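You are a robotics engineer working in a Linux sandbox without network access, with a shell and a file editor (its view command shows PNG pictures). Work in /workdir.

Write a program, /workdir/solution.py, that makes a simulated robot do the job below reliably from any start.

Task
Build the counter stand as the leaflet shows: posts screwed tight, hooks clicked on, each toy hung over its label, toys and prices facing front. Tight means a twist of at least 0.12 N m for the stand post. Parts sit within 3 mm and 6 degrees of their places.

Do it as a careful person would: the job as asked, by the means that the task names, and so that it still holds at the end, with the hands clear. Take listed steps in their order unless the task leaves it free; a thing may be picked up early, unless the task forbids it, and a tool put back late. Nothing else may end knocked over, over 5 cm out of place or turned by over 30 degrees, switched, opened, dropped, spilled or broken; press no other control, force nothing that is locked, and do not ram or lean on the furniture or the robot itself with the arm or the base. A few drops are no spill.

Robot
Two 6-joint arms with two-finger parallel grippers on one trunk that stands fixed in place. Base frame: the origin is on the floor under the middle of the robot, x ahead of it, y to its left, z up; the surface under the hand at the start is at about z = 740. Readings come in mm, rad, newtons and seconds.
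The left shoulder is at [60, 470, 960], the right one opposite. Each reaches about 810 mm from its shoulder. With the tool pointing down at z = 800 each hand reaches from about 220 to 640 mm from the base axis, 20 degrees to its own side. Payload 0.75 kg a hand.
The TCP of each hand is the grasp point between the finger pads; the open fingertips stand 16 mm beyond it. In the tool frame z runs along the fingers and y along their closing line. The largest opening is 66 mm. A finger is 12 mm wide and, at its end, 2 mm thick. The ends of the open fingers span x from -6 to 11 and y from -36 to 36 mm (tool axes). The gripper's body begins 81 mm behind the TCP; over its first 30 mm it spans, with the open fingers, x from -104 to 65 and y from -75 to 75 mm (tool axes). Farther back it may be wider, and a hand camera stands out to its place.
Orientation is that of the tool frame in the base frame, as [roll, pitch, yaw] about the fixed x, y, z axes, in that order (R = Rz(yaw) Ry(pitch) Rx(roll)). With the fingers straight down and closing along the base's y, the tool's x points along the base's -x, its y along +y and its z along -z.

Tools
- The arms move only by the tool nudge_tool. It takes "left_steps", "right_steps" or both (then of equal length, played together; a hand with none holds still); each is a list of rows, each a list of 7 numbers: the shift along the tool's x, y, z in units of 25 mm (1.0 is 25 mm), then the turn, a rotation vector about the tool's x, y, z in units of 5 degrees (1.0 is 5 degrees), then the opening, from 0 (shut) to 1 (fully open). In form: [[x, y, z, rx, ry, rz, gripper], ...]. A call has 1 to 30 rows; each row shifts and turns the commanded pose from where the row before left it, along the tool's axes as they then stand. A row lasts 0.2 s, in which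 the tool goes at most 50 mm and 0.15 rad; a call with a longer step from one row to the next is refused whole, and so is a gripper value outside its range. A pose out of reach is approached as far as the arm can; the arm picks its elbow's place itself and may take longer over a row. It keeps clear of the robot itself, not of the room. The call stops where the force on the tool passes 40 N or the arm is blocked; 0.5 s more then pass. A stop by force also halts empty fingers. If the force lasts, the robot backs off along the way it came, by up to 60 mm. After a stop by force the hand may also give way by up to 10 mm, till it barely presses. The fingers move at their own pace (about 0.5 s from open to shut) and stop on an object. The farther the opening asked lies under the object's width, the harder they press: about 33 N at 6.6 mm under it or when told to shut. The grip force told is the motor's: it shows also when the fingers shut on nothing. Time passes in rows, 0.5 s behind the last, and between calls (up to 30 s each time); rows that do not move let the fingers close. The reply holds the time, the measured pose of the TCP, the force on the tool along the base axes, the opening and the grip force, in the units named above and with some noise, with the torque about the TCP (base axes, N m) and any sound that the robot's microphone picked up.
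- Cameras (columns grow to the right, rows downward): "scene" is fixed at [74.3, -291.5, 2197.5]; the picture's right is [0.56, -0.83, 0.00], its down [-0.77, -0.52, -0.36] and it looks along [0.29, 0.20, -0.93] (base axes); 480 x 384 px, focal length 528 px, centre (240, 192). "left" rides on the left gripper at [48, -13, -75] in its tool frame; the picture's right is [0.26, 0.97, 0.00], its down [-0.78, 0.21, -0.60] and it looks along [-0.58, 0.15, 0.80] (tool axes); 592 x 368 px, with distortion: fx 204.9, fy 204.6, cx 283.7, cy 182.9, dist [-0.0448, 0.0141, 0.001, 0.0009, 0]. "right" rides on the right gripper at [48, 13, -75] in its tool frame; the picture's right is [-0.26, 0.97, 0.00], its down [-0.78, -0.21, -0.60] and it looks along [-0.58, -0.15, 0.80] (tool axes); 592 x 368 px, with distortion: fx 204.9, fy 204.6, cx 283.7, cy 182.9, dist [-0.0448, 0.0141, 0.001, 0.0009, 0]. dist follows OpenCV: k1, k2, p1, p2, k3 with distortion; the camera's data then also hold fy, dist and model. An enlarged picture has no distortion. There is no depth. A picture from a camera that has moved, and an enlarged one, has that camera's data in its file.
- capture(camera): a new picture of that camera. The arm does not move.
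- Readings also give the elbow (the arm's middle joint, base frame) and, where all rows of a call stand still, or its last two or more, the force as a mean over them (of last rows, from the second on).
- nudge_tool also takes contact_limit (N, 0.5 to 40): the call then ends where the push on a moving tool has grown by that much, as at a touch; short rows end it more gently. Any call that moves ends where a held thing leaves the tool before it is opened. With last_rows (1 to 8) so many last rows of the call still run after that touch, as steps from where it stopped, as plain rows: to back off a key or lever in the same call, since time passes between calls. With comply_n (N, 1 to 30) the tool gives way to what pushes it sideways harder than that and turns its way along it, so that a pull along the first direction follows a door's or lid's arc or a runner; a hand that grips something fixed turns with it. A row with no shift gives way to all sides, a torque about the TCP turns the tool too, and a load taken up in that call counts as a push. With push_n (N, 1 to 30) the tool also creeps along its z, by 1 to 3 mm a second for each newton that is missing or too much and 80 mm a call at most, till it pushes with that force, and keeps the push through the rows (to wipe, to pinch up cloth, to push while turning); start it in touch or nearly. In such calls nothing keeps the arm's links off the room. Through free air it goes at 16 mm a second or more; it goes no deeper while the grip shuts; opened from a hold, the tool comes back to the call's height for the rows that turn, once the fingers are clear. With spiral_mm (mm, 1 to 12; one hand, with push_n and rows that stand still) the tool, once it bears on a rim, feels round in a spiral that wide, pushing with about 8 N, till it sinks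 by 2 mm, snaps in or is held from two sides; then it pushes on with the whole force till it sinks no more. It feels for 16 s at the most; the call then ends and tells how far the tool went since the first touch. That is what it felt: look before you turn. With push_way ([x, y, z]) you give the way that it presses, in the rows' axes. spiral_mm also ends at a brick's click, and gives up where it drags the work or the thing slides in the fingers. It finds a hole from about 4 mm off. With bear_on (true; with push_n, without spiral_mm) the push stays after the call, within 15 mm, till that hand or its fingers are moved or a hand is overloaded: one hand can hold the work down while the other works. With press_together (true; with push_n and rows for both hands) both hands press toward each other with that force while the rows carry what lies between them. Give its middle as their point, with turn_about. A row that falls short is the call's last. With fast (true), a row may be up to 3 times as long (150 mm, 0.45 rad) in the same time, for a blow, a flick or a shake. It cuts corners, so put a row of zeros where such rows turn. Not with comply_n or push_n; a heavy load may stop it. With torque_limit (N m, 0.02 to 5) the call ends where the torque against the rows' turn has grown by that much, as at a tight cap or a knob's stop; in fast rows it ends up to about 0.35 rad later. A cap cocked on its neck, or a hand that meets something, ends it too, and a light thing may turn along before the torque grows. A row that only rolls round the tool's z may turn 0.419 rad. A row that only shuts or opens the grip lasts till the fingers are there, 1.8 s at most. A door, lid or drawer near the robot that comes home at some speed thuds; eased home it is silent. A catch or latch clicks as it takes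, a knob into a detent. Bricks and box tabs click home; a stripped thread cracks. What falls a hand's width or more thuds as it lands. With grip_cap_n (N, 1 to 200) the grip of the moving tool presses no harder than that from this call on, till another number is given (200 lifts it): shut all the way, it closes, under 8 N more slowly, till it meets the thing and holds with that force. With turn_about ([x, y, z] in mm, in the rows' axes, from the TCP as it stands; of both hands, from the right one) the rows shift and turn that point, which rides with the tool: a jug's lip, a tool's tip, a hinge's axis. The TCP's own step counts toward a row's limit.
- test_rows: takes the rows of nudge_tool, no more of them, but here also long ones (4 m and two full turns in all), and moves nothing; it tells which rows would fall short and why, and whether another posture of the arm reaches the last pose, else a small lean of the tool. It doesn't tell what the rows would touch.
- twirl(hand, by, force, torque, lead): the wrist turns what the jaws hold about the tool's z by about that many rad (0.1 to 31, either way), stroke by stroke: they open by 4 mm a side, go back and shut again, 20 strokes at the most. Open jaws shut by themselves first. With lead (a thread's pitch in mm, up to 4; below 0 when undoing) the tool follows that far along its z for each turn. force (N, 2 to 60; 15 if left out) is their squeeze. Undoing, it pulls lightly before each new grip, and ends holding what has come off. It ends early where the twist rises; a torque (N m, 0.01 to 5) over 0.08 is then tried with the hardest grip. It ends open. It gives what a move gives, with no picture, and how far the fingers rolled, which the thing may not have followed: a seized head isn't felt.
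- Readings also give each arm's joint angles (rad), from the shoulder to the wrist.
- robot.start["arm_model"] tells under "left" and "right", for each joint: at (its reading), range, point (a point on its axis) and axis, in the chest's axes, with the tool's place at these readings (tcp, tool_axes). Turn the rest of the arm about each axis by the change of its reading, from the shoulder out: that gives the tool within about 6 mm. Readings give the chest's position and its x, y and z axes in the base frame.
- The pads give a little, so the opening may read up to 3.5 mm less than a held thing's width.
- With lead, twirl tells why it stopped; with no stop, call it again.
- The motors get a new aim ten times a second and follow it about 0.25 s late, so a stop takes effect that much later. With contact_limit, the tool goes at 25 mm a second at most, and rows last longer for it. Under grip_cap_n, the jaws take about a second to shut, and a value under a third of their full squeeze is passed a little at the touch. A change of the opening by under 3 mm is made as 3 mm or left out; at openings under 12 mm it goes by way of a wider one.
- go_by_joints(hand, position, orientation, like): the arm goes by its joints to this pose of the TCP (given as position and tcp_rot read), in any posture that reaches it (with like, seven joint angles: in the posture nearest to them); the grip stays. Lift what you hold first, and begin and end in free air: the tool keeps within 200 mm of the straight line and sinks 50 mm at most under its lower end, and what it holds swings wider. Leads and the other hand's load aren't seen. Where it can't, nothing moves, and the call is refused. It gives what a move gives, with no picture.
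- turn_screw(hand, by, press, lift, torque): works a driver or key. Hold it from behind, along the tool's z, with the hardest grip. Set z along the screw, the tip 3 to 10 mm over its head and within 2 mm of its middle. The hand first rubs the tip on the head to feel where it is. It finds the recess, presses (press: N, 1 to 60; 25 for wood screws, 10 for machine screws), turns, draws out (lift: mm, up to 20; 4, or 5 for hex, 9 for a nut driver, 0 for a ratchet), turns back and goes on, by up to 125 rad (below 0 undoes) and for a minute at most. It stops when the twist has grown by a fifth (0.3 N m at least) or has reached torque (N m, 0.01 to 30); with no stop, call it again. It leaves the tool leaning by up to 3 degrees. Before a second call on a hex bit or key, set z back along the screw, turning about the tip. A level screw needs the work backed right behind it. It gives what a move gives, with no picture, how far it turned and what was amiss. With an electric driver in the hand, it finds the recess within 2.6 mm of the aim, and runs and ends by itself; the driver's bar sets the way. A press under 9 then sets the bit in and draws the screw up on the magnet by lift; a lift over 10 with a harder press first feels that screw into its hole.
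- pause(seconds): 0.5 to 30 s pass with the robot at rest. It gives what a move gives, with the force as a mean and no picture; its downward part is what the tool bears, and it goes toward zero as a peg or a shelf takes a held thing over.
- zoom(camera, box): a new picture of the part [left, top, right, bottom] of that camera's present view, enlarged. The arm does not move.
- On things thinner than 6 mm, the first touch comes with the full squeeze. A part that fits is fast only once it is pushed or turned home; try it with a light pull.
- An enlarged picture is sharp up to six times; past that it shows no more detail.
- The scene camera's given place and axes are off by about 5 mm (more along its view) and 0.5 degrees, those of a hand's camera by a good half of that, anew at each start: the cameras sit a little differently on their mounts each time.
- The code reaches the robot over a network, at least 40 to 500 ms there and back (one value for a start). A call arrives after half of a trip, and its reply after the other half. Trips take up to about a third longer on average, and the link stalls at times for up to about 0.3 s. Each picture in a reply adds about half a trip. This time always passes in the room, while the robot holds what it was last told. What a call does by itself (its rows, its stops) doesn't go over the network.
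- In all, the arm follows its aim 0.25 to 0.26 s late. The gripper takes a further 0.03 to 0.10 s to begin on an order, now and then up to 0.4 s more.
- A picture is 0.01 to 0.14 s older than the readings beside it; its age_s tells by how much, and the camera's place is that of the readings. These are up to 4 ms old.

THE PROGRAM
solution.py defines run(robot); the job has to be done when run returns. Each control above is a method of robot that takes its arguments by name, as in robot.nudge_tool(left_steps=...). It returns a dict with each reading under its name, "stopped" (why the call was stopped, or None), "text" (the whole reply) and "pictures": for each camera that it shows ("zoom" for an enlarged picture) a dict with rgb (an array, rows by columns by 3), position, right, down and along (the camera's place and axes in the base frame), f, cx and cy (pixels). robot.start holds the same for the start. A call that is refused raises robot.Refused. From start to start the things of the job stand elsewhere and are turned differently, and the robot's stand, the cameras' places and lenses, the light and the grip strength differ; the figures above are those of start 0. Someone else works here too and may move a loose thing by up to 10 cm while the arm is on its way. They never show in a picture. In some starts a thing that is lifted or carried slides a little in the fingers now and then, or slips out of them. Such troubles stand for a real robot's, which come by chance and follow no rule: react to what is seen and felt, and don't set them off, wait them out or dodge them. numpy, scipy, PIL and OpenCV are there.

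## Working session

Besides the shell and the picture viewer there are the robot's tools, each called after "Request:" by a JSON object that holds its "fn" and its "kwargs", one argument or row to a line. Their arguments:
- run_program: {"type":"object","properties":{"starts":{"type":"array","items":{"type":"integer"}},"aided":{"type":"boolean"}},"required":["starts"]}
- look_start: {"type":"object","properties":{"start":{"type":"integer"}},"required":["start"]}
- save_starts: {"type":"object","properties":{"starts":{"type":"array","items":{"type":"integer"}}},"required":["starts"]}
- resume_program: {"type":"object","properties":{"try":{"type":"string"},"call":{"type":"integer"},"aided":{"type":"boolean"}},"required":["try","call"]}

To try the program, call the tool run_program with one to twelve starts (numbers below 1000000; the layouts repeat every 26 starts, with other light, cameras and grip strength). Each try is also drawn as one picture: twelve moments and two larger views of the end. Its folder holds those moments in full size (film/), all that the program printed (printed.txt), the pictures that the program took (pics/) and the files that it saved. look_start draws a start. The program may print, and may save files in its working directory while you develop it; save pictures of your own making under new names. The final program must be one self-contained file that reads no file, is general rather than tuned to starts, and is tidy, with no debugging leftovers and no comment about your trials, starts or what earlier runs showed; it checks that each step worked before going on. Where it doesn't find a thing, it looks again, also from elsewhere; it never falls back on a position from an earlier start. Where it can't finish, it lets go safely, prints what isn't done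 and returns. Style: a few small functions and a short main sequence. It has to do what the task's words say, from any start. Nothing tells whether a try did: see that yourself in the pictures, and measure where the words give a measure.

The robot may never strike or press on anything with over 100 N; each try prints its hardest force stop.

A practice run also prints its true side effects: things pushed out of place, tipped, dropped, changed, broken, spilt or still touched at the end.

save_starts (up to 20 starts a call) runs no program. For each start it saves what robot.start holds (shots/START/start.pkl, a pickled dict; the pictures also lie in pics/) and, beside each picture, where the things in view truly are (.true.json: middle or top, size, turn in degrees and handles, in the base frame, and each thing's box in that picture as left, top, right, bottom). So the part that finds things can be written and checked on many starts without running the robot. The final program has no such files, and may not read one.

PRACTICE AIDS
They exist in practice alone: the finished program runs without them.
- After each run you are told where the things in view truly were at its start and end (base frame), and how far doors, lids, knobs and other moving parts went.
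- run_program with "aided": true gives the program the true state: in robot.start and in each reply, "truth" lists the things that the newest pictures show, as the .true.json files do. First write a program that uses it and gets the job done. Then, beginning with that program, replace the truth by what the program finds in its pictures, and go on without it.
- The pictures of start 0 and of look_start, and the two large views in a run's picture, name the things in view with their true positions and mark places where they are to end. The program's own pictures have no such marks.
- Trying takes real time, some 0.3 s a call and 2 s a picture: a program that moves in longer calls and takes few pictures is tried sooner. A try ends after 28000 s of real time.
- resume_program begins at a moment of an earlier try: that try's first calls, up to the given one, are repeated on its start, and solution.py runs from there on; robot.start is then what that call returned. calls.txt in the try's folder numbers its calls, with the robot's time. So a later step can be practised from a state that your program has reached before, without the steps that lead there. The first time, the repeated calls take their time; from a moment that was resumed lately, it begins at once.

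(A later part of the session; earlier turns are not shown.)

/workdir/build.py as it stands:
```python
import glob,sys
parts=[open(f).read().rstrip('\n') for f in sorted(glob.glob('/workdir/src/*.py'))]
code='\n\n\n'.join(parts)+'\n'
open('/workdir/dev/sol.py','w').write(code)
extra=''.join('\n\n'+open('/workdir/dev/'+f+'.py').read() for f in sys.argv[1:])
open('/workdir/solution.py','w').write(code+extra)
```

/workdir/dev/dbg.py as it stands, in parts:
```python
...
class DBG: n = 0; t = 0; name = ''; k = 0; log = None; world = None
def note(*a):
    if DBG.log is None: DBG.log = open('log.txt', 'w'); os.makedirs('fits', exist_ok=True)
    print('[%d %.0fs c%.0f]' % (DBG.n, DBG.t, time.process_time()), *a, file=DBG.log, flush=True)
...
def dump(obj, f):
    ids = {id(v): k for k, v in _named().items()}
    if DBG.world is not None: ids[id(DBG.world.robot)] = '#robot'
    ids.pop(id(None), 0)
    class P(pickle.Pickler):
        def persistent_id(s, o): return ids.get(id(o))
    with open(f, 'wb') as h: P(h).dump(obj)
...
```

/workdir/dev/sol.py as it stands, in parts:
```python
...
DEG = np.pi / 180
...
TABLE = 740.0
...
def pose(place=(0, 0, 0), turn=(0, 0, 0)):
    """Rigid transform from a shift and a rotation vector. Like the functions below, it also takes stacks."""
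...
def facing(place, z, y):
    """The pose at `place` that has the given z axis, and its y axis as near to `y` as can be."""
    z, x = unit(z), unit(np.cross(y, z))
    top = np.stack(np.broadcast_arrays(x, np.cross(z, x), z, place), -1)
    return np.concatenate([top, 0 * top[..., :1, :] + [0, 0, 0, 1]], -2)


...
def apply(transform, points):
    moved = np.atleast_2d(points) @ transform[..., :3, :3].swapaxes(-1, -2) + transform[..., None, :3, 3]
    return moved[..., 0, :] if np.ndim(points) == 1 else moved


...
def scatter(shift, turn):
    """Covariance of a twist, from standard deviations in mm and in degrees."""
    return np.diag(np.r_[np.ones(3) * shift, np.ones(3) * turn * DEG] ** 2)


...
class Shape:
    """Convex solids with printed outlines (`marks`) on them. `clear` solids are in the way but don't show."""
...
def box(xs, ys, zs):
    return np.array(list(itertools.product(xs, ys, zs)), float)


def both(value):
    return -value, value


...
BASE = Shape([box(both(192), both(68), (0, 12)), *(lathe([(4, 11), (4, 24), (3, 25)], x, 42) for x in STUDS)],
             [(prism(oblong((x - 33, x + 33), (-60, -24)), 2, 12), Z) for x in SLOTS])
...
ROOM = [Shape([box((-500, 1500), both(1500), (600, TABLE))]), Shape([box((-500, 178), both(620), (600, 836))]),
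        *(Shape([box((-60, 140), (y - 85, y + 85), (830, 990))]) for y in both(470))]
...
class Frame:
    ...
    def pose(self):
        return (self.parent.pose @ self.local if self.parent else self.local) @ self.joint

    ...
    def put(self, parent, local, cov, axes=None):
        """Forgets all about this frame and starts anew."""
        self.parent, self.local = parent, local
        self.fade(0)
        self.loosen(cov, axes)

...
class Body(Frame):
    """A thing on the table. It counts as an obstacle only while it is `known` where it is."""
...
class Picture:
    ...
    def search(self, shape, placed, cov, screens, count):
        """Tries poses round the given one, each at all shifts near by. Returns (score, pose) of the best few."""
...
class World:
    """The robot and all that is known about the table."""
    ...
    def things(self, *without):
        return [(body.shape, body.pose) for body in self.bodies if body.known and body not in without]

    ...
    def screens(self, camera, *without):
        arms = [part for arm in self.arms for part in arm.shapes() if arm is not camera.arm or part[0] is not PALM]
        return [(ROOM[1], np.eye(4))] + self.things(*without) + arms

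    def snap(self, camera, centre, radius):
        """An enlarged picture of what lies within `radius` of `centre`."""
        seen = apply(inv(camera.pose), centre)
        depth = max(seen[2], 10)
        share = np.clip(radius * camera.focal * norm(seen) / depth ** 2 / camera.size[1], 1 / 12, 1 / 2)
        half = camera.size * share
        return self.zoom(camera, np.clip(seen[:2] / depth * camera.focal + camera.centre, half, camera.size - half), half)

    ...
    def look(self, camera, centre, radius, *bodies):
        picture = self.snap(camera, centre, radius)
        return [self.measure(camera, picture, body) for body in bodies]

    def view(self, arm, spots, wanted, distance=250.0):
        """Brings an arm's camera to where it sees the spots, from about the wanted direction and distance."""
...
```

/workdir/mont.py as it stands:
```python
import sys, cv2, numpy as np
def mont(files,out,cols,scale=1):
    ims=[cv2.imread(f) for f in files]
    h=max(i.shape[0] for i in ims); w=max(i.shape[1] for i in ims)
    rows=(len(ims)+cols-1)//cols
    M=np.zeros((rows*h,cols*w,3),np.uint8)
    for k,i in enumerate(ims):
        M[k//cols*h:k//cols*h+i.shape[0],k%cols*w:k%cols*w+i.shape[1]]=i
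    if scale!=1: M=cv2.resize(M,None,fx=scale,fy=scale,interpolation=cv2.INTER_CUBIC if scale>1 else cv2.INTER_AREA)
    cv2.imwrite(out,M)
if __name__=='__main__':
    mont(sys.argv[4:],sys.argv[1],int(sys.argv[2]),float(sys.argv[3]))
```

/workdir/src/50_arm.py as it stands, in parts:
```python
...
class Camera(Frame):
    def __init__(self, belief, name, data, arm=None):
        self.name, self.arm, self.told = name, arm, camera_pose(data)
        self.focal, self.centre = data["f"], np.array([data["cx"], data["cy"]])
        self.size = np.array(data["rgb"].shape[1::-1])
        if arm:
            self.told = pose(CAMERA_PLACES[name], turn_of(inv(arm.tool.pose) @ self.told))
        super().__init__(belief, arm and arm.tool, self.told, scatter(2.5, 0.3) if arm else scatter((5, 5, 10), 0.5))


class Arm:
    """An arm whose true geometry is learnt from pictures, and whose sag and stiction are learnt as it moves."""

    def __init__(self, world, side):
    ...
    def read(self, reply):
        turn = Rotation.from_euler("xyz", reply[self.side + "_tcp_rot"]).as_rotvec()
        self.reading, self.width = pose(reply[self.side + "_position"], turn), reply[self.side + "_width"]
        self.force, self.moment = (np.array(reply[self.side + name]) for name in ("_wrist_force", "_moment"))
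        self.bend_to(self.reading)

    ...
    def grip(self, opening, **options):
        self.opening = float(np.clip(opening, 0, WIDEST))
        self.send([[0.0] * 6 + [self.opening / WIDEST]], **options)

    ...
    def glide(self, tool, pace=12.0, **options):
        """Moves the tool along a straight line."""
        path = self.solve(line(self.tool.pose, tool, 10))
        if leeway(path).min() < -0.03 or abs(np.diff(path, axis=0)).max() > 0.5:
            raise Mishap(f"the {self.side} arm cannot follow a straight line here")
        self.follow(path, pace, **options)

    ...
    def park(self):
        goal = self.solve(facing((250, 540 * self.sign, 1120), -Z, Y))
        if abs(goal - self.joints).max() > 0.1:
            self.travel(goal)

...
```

```bash
cd /workdir && ./lg 026 '[A-Z]{3}' 175 | grep -v 'share 0.00' | tail -50;  python mont.py tmp/a.png 2 .8 runs/026_start5/cap*.png
```

```text
[694 0s c1] PRESS 1.4757006614876862 [[-0.97, 0.0, 0.26], [0.0, 1.0, 0.0], [-0.26, 0.0, -0.97]]
[702 1376s c1] fit l_holder0 FAIL share 0.91 sur 39.5 inno [0.4 0.5 -0.2 2.1 7.7 0] at [471.3 -79.5 940.4]
[702 1376s c1] PUSH 27 [6.7 5.4 25.3] (array([[1.2 , 0.65, 1.59]]), array([5.67, 1.02, 0.12]))
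[703 1379s c2] PICK sign0 0 0 1 57 10.057274051192127 6.079471889808033 157
[716 1409s c2] SEAT 2.561299563599308
[742 1438s c5] STEP [[-0.1, -0.4, 15.2], [-0.2, -0.0, 13.1]] [-0.9, 0.3, 0.1] [2.4 -0.7 -1.2]
[744 1440s c5] STEP [[0.1, -0.1, 3.8], [0.1, -0.3, 3.0]] [0.1, 0.1, -0.0] [7.1 -2.4 3.9]
[748 1444s c5] SET sign0 (array([[-0.17, -1.36, 4.38],
[748 1444s c5] CHECKPOINT sign
[751 1454s c5] PRESS 1.9963551583400634 [[0.11, -0.97, -0.24], [-0.91, 0.0, -0.41], [0.4, 0.26, -0.88]]
[763 1474s c5] PUSH 0 [1.2 -0.6 2.6] (array([[-0.19, 1.16, 4],
[765 1475s c5] PUSH 8 [3 -1 8.6] (array([[-0.19, 0.78, 4.09],
[767 1477s c6] PUSH 16 [6.9 -2.5 15.1] (array([[-0.99, -2.11, 3.96],
[769 1479s c6] PUSH 26 [10.4 -3.7 23.7] (array([[-1.19, -2.31, 3.71],
[775 1497s c6] PRESS 2.389002873461771 [[0.11, 0.97, 0.24], [0.91, -0.0, -0.41], [-0.4, 0.26, -0.88]]
[785 1516s c6] PUSH 0 [1.1 0.3 3.8] (array([[0.78, -2.09, 3.41],
[787 1517s c6] PUSH 8 [0 0 7.] (array([[1.69, -0.78, 3.97],
[789 1519s c6] PUSH 16 [5 2.8 16.8] (array([[1.96, -0.21, 3.82],
[791 1521s c6] PUSH 26 [4.8 2.8 23.2] (array([[2.44, 0.31, 3.84],
```

View /workdir/tmp/a.png

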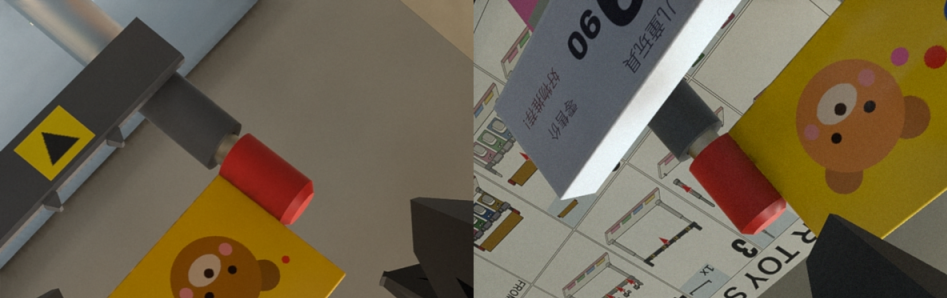

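```bash
cd /workdir
cat > src/65_survey.py <<'EOF'
# ------------------------------------------------------------------------------------------ searching the table

class PlanView(Picture):
    """A stretch of the table as a camera would see it looking straight down, stitched at 1 mm a pixel."""

    def __init__(self, world, camera, low, high):
        self.camera, self.low, self.high = facing(camera.pose[:3, 3], -Z, -X), np.array(low), np.array(high)
        size = (self.high - self.low)[::-1].astype(int)
        on_table = np.array([[0, -1, high[0]], [-1, 0, high[1]], [0, 0, TABLE], [0, 0, 1]])
        total = np.zeros((*size[::-1], 4), "f4")
        for spot in self.tiles(260):
            if camera.covers(spot):
                picture = world.snap(camera, spot, 195)
                weight = np.outer(*(np.hanning(count) for count in picture.size[::-1]))[..., None] ** 2
                lens = np.r_[np.c_[np.eye(2) * picture.focal, picture.centre], [Z]]
                total += cv2.warpPerspective(np.dstack([picture.rgb * weight, weight]).astype("f4"),
                                             lens @ inv(camera.pose)[:3] @ on_table, size,
                                             flags=cv2.WARP_INVERSE_MAP | cv2.INTER_LINEAR)
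        x, y, z = np.r_[high, TABLE] - self.camera[:3, 3]
        super().__init__({"rgb": (total[..., :3] / (total[..., 3:] + 1e-20)).astype("u1"), "f": -z, "cx": y + 0.5,
                          "cy": x + 0.5})

    def tiles(self, side):
        return box(*(np.linspace(low, high, 1 + 2 * int(np.ceil((high - low) / side)))[1::2]
                     for low, high in zip(self.low, self.high)), [TABLE])
EOF
python - <<'EOF'
p='/workdir/src/50_arm.py'; s=open(p).read()
s=s.replace('''else scatter((5, 5, 10), 0.5))
''','''else scatter((5, 5, 10), 0.5))

    def covers(self, point):
        x, y, z = apply(inv(self.pose), point)
        return (np.abs([x, y]) * self.focal < 0.65 * self.size * z).all()
''').replace("(250, 540 * self.sign, 1120)","(210, 600 * self.sign, 1120)")
open(p,'w').write(s)
EOF
cat > dev/e7.py <<'EOF'
def run(robot):
    import re; start = int(re.search(r'start(\d+)', os.getcwd())[1]); sys.path.insert(0, '/workdir'); from truthlib import things
    w = World(robot); t = [t for t in things(start % 26) if 'base' in t['name']][0]
    base = Body(w.belief, 'base', BASE); base.put(None, pose((*t['centre'][:2], 740), t['yaw'] * DEG * Z), scatter((3, 3, .1), (.03, .03, 1))); base.known = True; w.bodies.append(base)
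    ROOM.append(Shape([box((180, 1100), both(900), (700, 1010))]))
    def save(c, n, lo, hi):
        p = PlanView(w, c, lo, hi); cv2.imwrite(n + '.png', p.rgb[..., ::-1]); p.light = None; dump((p, w.screens(c, base)), n + '.pkl')
    for a in w.arms: a.glide(pose(max(1100 - a.tool.pose[2, 3], 20) * Z) @ a.tool.pose, free=False)
    for a in w.arms: a.park(); a.grip(0); note('GRIP', DBG.reply[a.side + '_gripper_force']); a.grip(66)
    w.look(w.scene, base.middle, 200, base); save(w.scene, 'ms', (170, -780), (950, 780))
    for a in w.arms:
        for k, way in enumerate([(-.3, .4, 1), (-.7, .1, 1), (-.3, .8, 1), (0, 0.2, 1)]):
            w.view(a, apply(base.pose, box(both(100), both(40), [30])), np.multiply(way, [1, a.sign, 1]), 450); w.look(a.camera, base.middle, 230, base)
        for k, y in enumerate((420, 120)):
            c = np.array([520, y * a.sign, 740]); w.view(a, c[None], (-.3, 0, 1), 430); save(a.camera, 'm' + a.side[0] + str(k), c[:2] - (350, 380), c[:2] + (390, 380))
        a.park()
    import resource; note('MEM', resource.getrusage(0).ru_maxrss)
EOF
python build.py dbg x e7
```

```text
(no output)
```

Request:
{"fn": "run_program", "kwargs": {
  "starts": [0,8,9,12,22,25]
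}}

```text
start 0: the program ran to its end; ended at 102 s after 93 calls; force stops 0; side effects: none; picture: runs/027_start0/film.png
truly, at the start (base frame, mm): stand base middle [593.0, 144.0, 752.0], turned -90.0 degrees; hook bar middle [435.0, 34.0, 765.0], turned -102.0 degrees; yellow toy card middle [371.0, 299.0, 755.0], turned 34.0 degrees; blue toy card middle [445.0, 556.0, 751.0], turned -176.0 degrees; green toy card middle [764.0, 490.0, 751.0], turned 148.0 degrees; pink toy card middle [390.0, 428.0, 757.0], turned 88.0 degrees; price ticket holder middle [372.0, -354.0, 753.0], turned 169.0 degrees; price ticket holder middle [331.0, -237.0, 753.0], turned -173.0 degrees; price ticket holder middle [416.0, -282.0, 753.0], turned 46.0 degrees; price ticket holder middle [381.0, -197.0, 753.0], turned 174.0 degrees; header sign middle [292.0, 53.0, 770.0], turned -91.0 degrees; stand post middle [585.0, 463.0, 864.0], turned -90.0 degrees; stand post middle [585.0, 387.0, 864.0], turned -90.0 degrees; display hook middle [547.0, -106.0, 750.0], turned -152.0 degrees; display hook middle [573.0, -206.0, 782.0], turned -88.0 degrees; display hook middle [575.0, -252.0, 782.0], turned -88.0 degrees
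truly, at the end (base frame, mm): stand base middle [593.0, 144.0, 752.0], turned -90.0 degrees; hook bar middle [435.0, 34.0, 765.0], turned -102.0 degrees; yellow toy card middle [371.0, 299.0, 755.0], turned 34.0 degrees; blue toy card middle [445.0, 556.0, 751.0], turned -176.0 degrees; green toy card middle [764.0, 490.0, 751.0], turned 148.0 degrees; pink toy card middle [390.0, 428.0, 757.0], turned 88.0 degrees; price ticket holder middle [372.0, -354.0, 753.0], turned 169.0 degrees; price ticket holder middle [331.0, -237.0, 753.0], turned -173.0 degrees; price ticket holder middle [416.0, -282.0, 753.0], turned 46.0 degrees; price ticket holder middle [381.0, -197.0, 753.0], turned 174.0 degrees; header sign middle [292.0, 53.0, 770.0], turned -91.0 degrees; stand post middle [585.0, 463.0, 864.0], turned -90.0 degrees; stand post middle [585.0, 387.0, 864.0], turned -90.0 degrees; display hook middle [547.0, -106.0, 750.0], turned -152.0 degrees; display hook middle [573.0, -206.0, 782.0], turned -88.0 degrees; display hook middle [575.0, -252.0, 782.0], turned -88.0 degrees

start 8: the program ran to its end; ended at 114 s after 96 calls; force stops 0; side effects: none; picture: runs/027_start8/film.png
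truly, at the start (base frame, mm): stand base middle [546.0, 38.0, 752.0], turned -96.0 degrees; hook bar middle [421.0, 69.0, 765.0], turned -93.0 degrees; yellow toy card middle [407.0, 473.0, 800.0], turned 45.0 degrees; blue toy card middle [754.0, 346.0, 751.0], turned -171.0 degrees; green toy card middle [627.0, 489.0, 751.0], turned 169.0 degrees; pink toy card middle [275.0, 181.0, 751.0], turned -175.0 degrees; price ticket holder middle [352.0, -197.0, 753.0], turned 176.0 degrees; price ticket holder middle [436.0, -184.0, 753.0], turned -95.0 degrees; price ticket holder middle [423.0, -321.0, 753.0], turned 43.0 degrees; price ticket holder middle [368.0, -441.0, 753.0], turned -164.0 degrees; header sign middle [351.0, 64.0, 770.0], turned -87.0 degrees; stand post middle [608.0, 358.0, 864.0], turned -87.0 degrees; stand post middle [613.0, 282.0, 864.0], turned -87.0 degrees; display hook middle [576.0, -204.0, 782.0], turned -90.0 degrees; display hook middle [576.0, -250.0, 782.0], turned -90.0 degrees; display hook middle [576.0, -296.0, 782.0], turned -90.0 degrees
truly, at the end (base frame, mm): stand base middle [546.0, 38.0, 752.0], turned -96.0 degrees; hook bar middle [421.0, 69.0, 765.0], turned -93.0 degrees; yellow toy card middle [407.0, 473.0, 800.0], turned 45.0 degrees; blue toy card middle [754.0, 346.0, 751.0], turned -171.0 degrees; green toy card middle [627.0, 489.0, 751.0], turned 169.0 degrees; pink toy card middle [275.0, 181.0, 751.0], turned -175.0 degrees; price ticket holder middle [352.0, -197.0, 753.0], turned 176.0 degrees; price ticket holder middle [436.0, -184.0, 753.0], turned -95.0 degrees; price ticket holder middle [423.0, -321.0, 753.0], turned 43.0 degrees; price ticket holder middle [368.0, -441.0, 753.0],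 turned -164.0 degrees; header sign middle [351.0, 64.0, 770.0], turned -87.0 degrees; stand post middle [608.0, 358.0, 864.0], turned -87.0 degrees; stand post middle [613.0, 282.0, 864.0], turned -87.0 degrees; display hook middle [576.0, -204.0, 782.0], turned -90.0 degrees; display hook middle [576.0, -250.0, 782.0], turned -90.0 degrees; display hook middle [576.0, -296.0, 782.0], turned -90.0 degrees

start 9: the program ran to its end; ended at 100 s after 94 calls; force stops 0; side effects: none; picture: runs/027_start9/film.png
truly, at the start (base frame, mm): stand base middle [522.0, 50.0, 752.0], turned -89.0 degrees; hook bar middle [410.0, 50.0, 765.0], turned -90.0 degrees; yellow toy card middle [355.0, 254.0, 754.0], turned -63.0 degrees; blue toy card middle [582.0, 369.0, 751.0], turned 117.0 degrees; green toy card middle [279.0, 280.0, 758.0], turned 103.0 degrees; pink toy card middle [369.0, 559.0, 751.0], turned -16.0 degrees; price ticket holder middle [652.0, -329.0, 753.0], turned 177.0 degrees; price ticket holder middle [308.0, -421.0, 753.0], turned -13.0 degrees; price ticket holder middle [475.0, -440.0, 753.0], turned 22.0 degrees; price ticket holder middle [383.0, -329.0, 753.0], turned -68.0 degrees; header sign middle [325.0, -44.0, 770.0], turned -97.0 degrees; stand post middle [697.0, 342.0, 864.0], turned -67.0 degrees; stand post middle [727.0, 272.0, 864.0], turned -67.0 degrees; display hook middle [519.0, -207.0, 782.0], turned -77.0 degrees; display hook middle [530.0, -251.0, 782.0], turned -77.0 degrees; display hook middle [540.0, -296.0, 782.0], turned -77.0 degrees
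truly, at the end (base frame, mm): stand base middle [522.0, 50.0, 752.0], turned -89.0 degrees; hook bar middle [410.0, 50.0, 765.0], turned -90.0 degrees; yellow toy card middle [355.0, 254.0, 754.0], turned -63.0 degrees; blue toy card middle [582.0, 369.0, 751.0], turned 117.0 degrees; green toy card middle [279.0, 280.0, 758.0], turned 103.0 degrees; pink toy card middle [369.0, 559.0, 751.0], turned -16.0 degrees; price ticket holder middle [652.0, -329.0, 753.0], turned 177.0 degrees; price ticket holder middle [308.0, -421.0, 753.0], turned -13.0 degrees; price ticket holder middle [475.0, -440.0, 753.0], turned 22.0 degrees; price ticket holder middle [383.0, -329.0, 753.0], turned -68.0 degrees; header sign middle [325.0, -44.0, 770.0], turned -97.0 degrees; stand post middle [697.0, 342.0, 864.0], turned -67.0 degrees; stand post middle [727.0, 272.0, 864.0], turned -67.0 degrees; display hook middle [519.0, -207.0, 782.0], turned -77.0 degrees; display hook middle [530.0, -251.0, 782.0], turned -77.0 degrees; display hook middle [540.0, -296.0, 782.0], turned -77.0 degrees

start 12: the program ran to its end; ended at 122 s after 97 calls; force stops 0; side effects: none; picture: runs/027_start12/film.png
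truly, at the start (base frame, mm): stand base middle [541.0, 55.0, 752.0], turned -19.0 degrees; hook bar middle [288.0, 44.0, 765.0], turned 95.0 degrees; yellow toy card middle [536.0, 269.0, 751.0], turned -9.0 degrees; blue toy card middle [431.0, 329.0, 751.0], turned 119.0 degrees; green toy card middle [242.0, 515.0, 754.0], turned -169.0 degrees; pink toy card middle [329.0, 441.0, 751.0], turned -85.0 degrees; price ticket holder middle [446.0, -157.0, 753.0], turned -70.0 degrees; price ticket holder middle [366.0, -119.0, 753.0], turned -35.0 degrees; price ticket holder middle [328.0, -224.0, 753.0], turned 105.0 degrees; price ticket holder middle [243.0, -215.0, 753.0], turned 82.0 degrees; header sign middle [218.0, 100.0, 770.0], turned -90.0 degrees; stand post middle [480.0, 446.0, 864.0], turned -82.0 degrees; stand post middle [491.0, 371.0, 864.0], turned -82.0 degrees; display hook middle [473.0, -230.0, 782.0], turned -88.0 degrees; display hook middle [475.0, -276.0, 782.0], turned -88.0 degrees; display hook middle [477.0, -322.0, 782.0], turned -88.0 degrees
truly, at the end (base frame, mm): stand base middle [541.0, 55.0, 752.0], turned -19.0 degrees; hook bar middle [288.0, 44.0, 765.0], turned 95.0 degrees; yellow toy card middle [536.0, 269.0, 751.0], turned -9.0 degrees; blue toy card middle [431.0, 329.0, 751.0], turned 119.0 degrees; green toy card middle [242.0, 515.0, 754.0], turned -169.0 degrees; pink toy card middle [329.0, 441.0, 751.0], turned -85.0 degrees; price ticket holder middle [446.0, -157.0, 753.0], turned -70.0 degrees; price ticket holder middle [366.0, -119.0, 753.0], turned -35.0 degrees; price ticket holder middle [328.0, -224.0, 753.0], turned 105.0 degrees; price ticket holder middle [243.0, -215.0, 753.0], turned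 82.0 degrees; header sign middle [218.0, 100.0, 770.0], turned -90.0 degrees; stand post middle [480.0, 446.0, 864.0], turned -82.0 degrees; stand post middle [491.0, 371.0, 864.0], turned -82.0 degrees; display hook middle [473.0, -230.0, 782.0], turned -88.0 degrees; display hook middle [475.0, -276.0, 782.0], turned -88.0 degrees; display hook middle [477.0, -322.0, 782.0], turned -88.0 degrees

start 22: the program ran to its end; ended at 135 s after 96 calls; force stops 0; side effects: none; picture: runs/027_start22/film.png
truly, at the start (base frame, mm): stand base middle [676.0, 176.0, 752.0], turned 175.0 degrees; hook bar middle [436.0, 46.0, 765.0], turned -86.0 degrees; yellow toy card middle [446.0, 579.0, 751.0], turned -69.0 degrees; blue toy card middle [393.0, 43.0, 752.0], turned 56.0 degrees; green toy card middle [486.0, 432.0, 770.0], turned -95.0 degrees; pink toy card middle [535.0, 439.0, 751.0], turned 175.0 degrees; price ticket holder middle [582.0, -443.0, 753.0], turned -176.0 degrees; price ticket holder middle [367.0, -66.0, 753.0], turned 74.0 degrees; price ticket holder middle [413.0, -236.0, 753.0], turned 118.0 degrees; price ticket holder middle [570.0, -125.0, 753.0], turned 128.0 degrees; header sign middle [298.0, 166.0, 770.0], turned -93.0 degrees; stand post middle [623.0, 428.0, 864.0], turned -75.0 degrees; stand post middle [642.0, 354.0, 864.0], turned -75.0 degrees; display hook middle [567.0, -196.0, 782.0], turned -110.0 degrees; display hook middle [551.0, -239.0, 782.0], turned -110.0 degrees; display hook middle [535.0, -283.0, 782.0], turned -110.0 degrees
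truly, at the end (base frame, mm): stand base middle [676.0, 176.0, 752.0], turned 175.0 degrees; hook bar middle [436.0, 46.0, 765.0], turned -86.0 degrees; yellow toy card middle [446.0, 579.0, 751.0], turned -69.0 degrees; blue toy card middle [393.0, 43.0, 752.0], turned 56.0 degrees; green toy card middle [486.0, 432.0, 770.0], turned -95.0 degrees; pink toy card middle [535.0, 439.0, 751.0], turned 175.0 degrees; price ticket holder middle [582.0, -443.0, 753.0], turned -176.0 degrees; price ticket holder middle [367.0, -66.0, 753.0], turned 74.0 degrees; price ticket holder middle [413.0, -236.0, 753.0], turned 118.0 degrees; price ticket holder middle [570.0, -125.0, 753.0], turned 128.0 degrees; header sign middle [298.0, 166.0, 770.0], turned -93.0 degrees; stand post middle [623.0, 428.0, 864.0], turned -75.0 degrees; stand post middle [642.0, 354.0, 864.0], turned -75.0 degrees; display hook middle [567.0, -196.0, 782.0], turned -110.0 degrees; display hook middle [551.0, -239.0, 782.0], turned -110.0 degrees; display hook middle [535.0, -283.0, 782.0], turned -110.0 degrees

start 25: the program ran to its end; ended at 131 s after 94 calls; force stops 0; side effects: none; picture: runs/027_start25/film.png
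truly, at the start (base frame, mm): stand base middle [491.0, 70.0, 752.0], turned -88.0 degrees; hook bar middle [349.0, 101.0, 765.0], turned -90.0 degrees; yellow toy card middle [372.0, 595.0, 751.0], turned 137.0 degrees; blue toy card middle [473.0, 433.0, 751.0], turned -5.0 degrees; green toy card middle [446.0, 352.0, 751.0], turned 9.0 degrees; pink toy card middle [259.0, 435.0, 756.0], turned -165.0 degrees; price ticket holder middle [285.0, -331.0, 753.0], turned 135.0 degrees; price ticket holder middle [291.0, -177.0, 753.0], turned -86.0 degrees; price ticket holder middle [235.0, -210.0, 753.0], turned 131.0 degrees; price ticket holder middle [355.0, -197.0, 753.0], turned -29.0 degrees; header sign middle [263.0, 80.0, 770.0], turned -81.0 degrees; stand post middle [604.0, 391.0, 864.0], turned -107.0 degrees; stand post middle [583.0, 318.0, 864.0], turned -107.0 degrees; display hook middle [506.0, -166.0, 782.0], turned -90.0 degrees; display hook middle [506.0, -212.0, 782.0], turned -90.0 degrees; display hook middle [506.0, -258.0, 782.0], turned -90.0 degrees
truly, at the end (base frame, mm): stand base middle [491.0, 70.0, 752.0], turned -88.0 degrees; hook bar middle [349.0, 101.0, 765.0], turned -90.0 degrees; yellow toy card middle [372.0, 595.0, 751.0], turned 137.0 degrees; blue toy card middle [473.0, 433.0, 751.0], turned -5.0 degrees; green toy card middle [446.0, 352.0, 751.0], turned 9.0 degrees; pink toy card middle [259.0, 435.0, 756.0], turned -165.0 degrees; price ticket holder middle [285.0, -331.0, 753.0], turned 135.0 degrees; price ticket holder middle [291.0, -177.0, 753.0], turned -86.0 degrees; price ticket holder middle [235.0, -210.0, 753.0], turned 131.0 degrees; price ticket holder middle [355.0, -197.0, 753.0], turned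 -29.0 degrees; header sign middle [263.0, 80.0, 770.0], turned -81.0 degrees; stand post middle [604.0, 391.0, 864.0], turned -107.0 degrees; stand post middle [583.0, 318.0, 864.0], turned -107.0 degrees; display hook middle [506.0, -166.0, 782.0], turned -90.0 degrees; display hook middle [506.0, -212.0, 782.0], turned -90.0 degrees; display hook middle [506.0, -258.0, 782.0], turned -90.0 degrees
```

```bash
cd /workdir; ./lg 027 '[A-Z]{3}' 100 | tr '\n' ';'; python mont.py tmp/a.png 2 .55 runs/027*/ms.png
```

```text
[5 11s c1] GRIP 26.0;[9 20s c1] GRIP 25.0;[93 102s c3] MEM 157864;[5 12s c1] GRIP 25.8;[9 21s c1] GRIP 26.0;[97 122s c3] MEM 158272;[5 14s c1] GRIP 19.0;[9 23s c1] GRIP 19.0;[96 134s c3] MEM 159800;[5 12s c1] GRIP 25.7;[9 21s c1] GRIP 25.0;[94 131s c3] MEM 161276;[5 13s c1] GRIP 22.1;[9 21s c1] GRIP 21.6;[96 114s c3] MEM 159540;[5 14s c1] GRIP 26.0;[9 22s c1] GRIP 25.9;[94 100s c3] MEM 158208;
```

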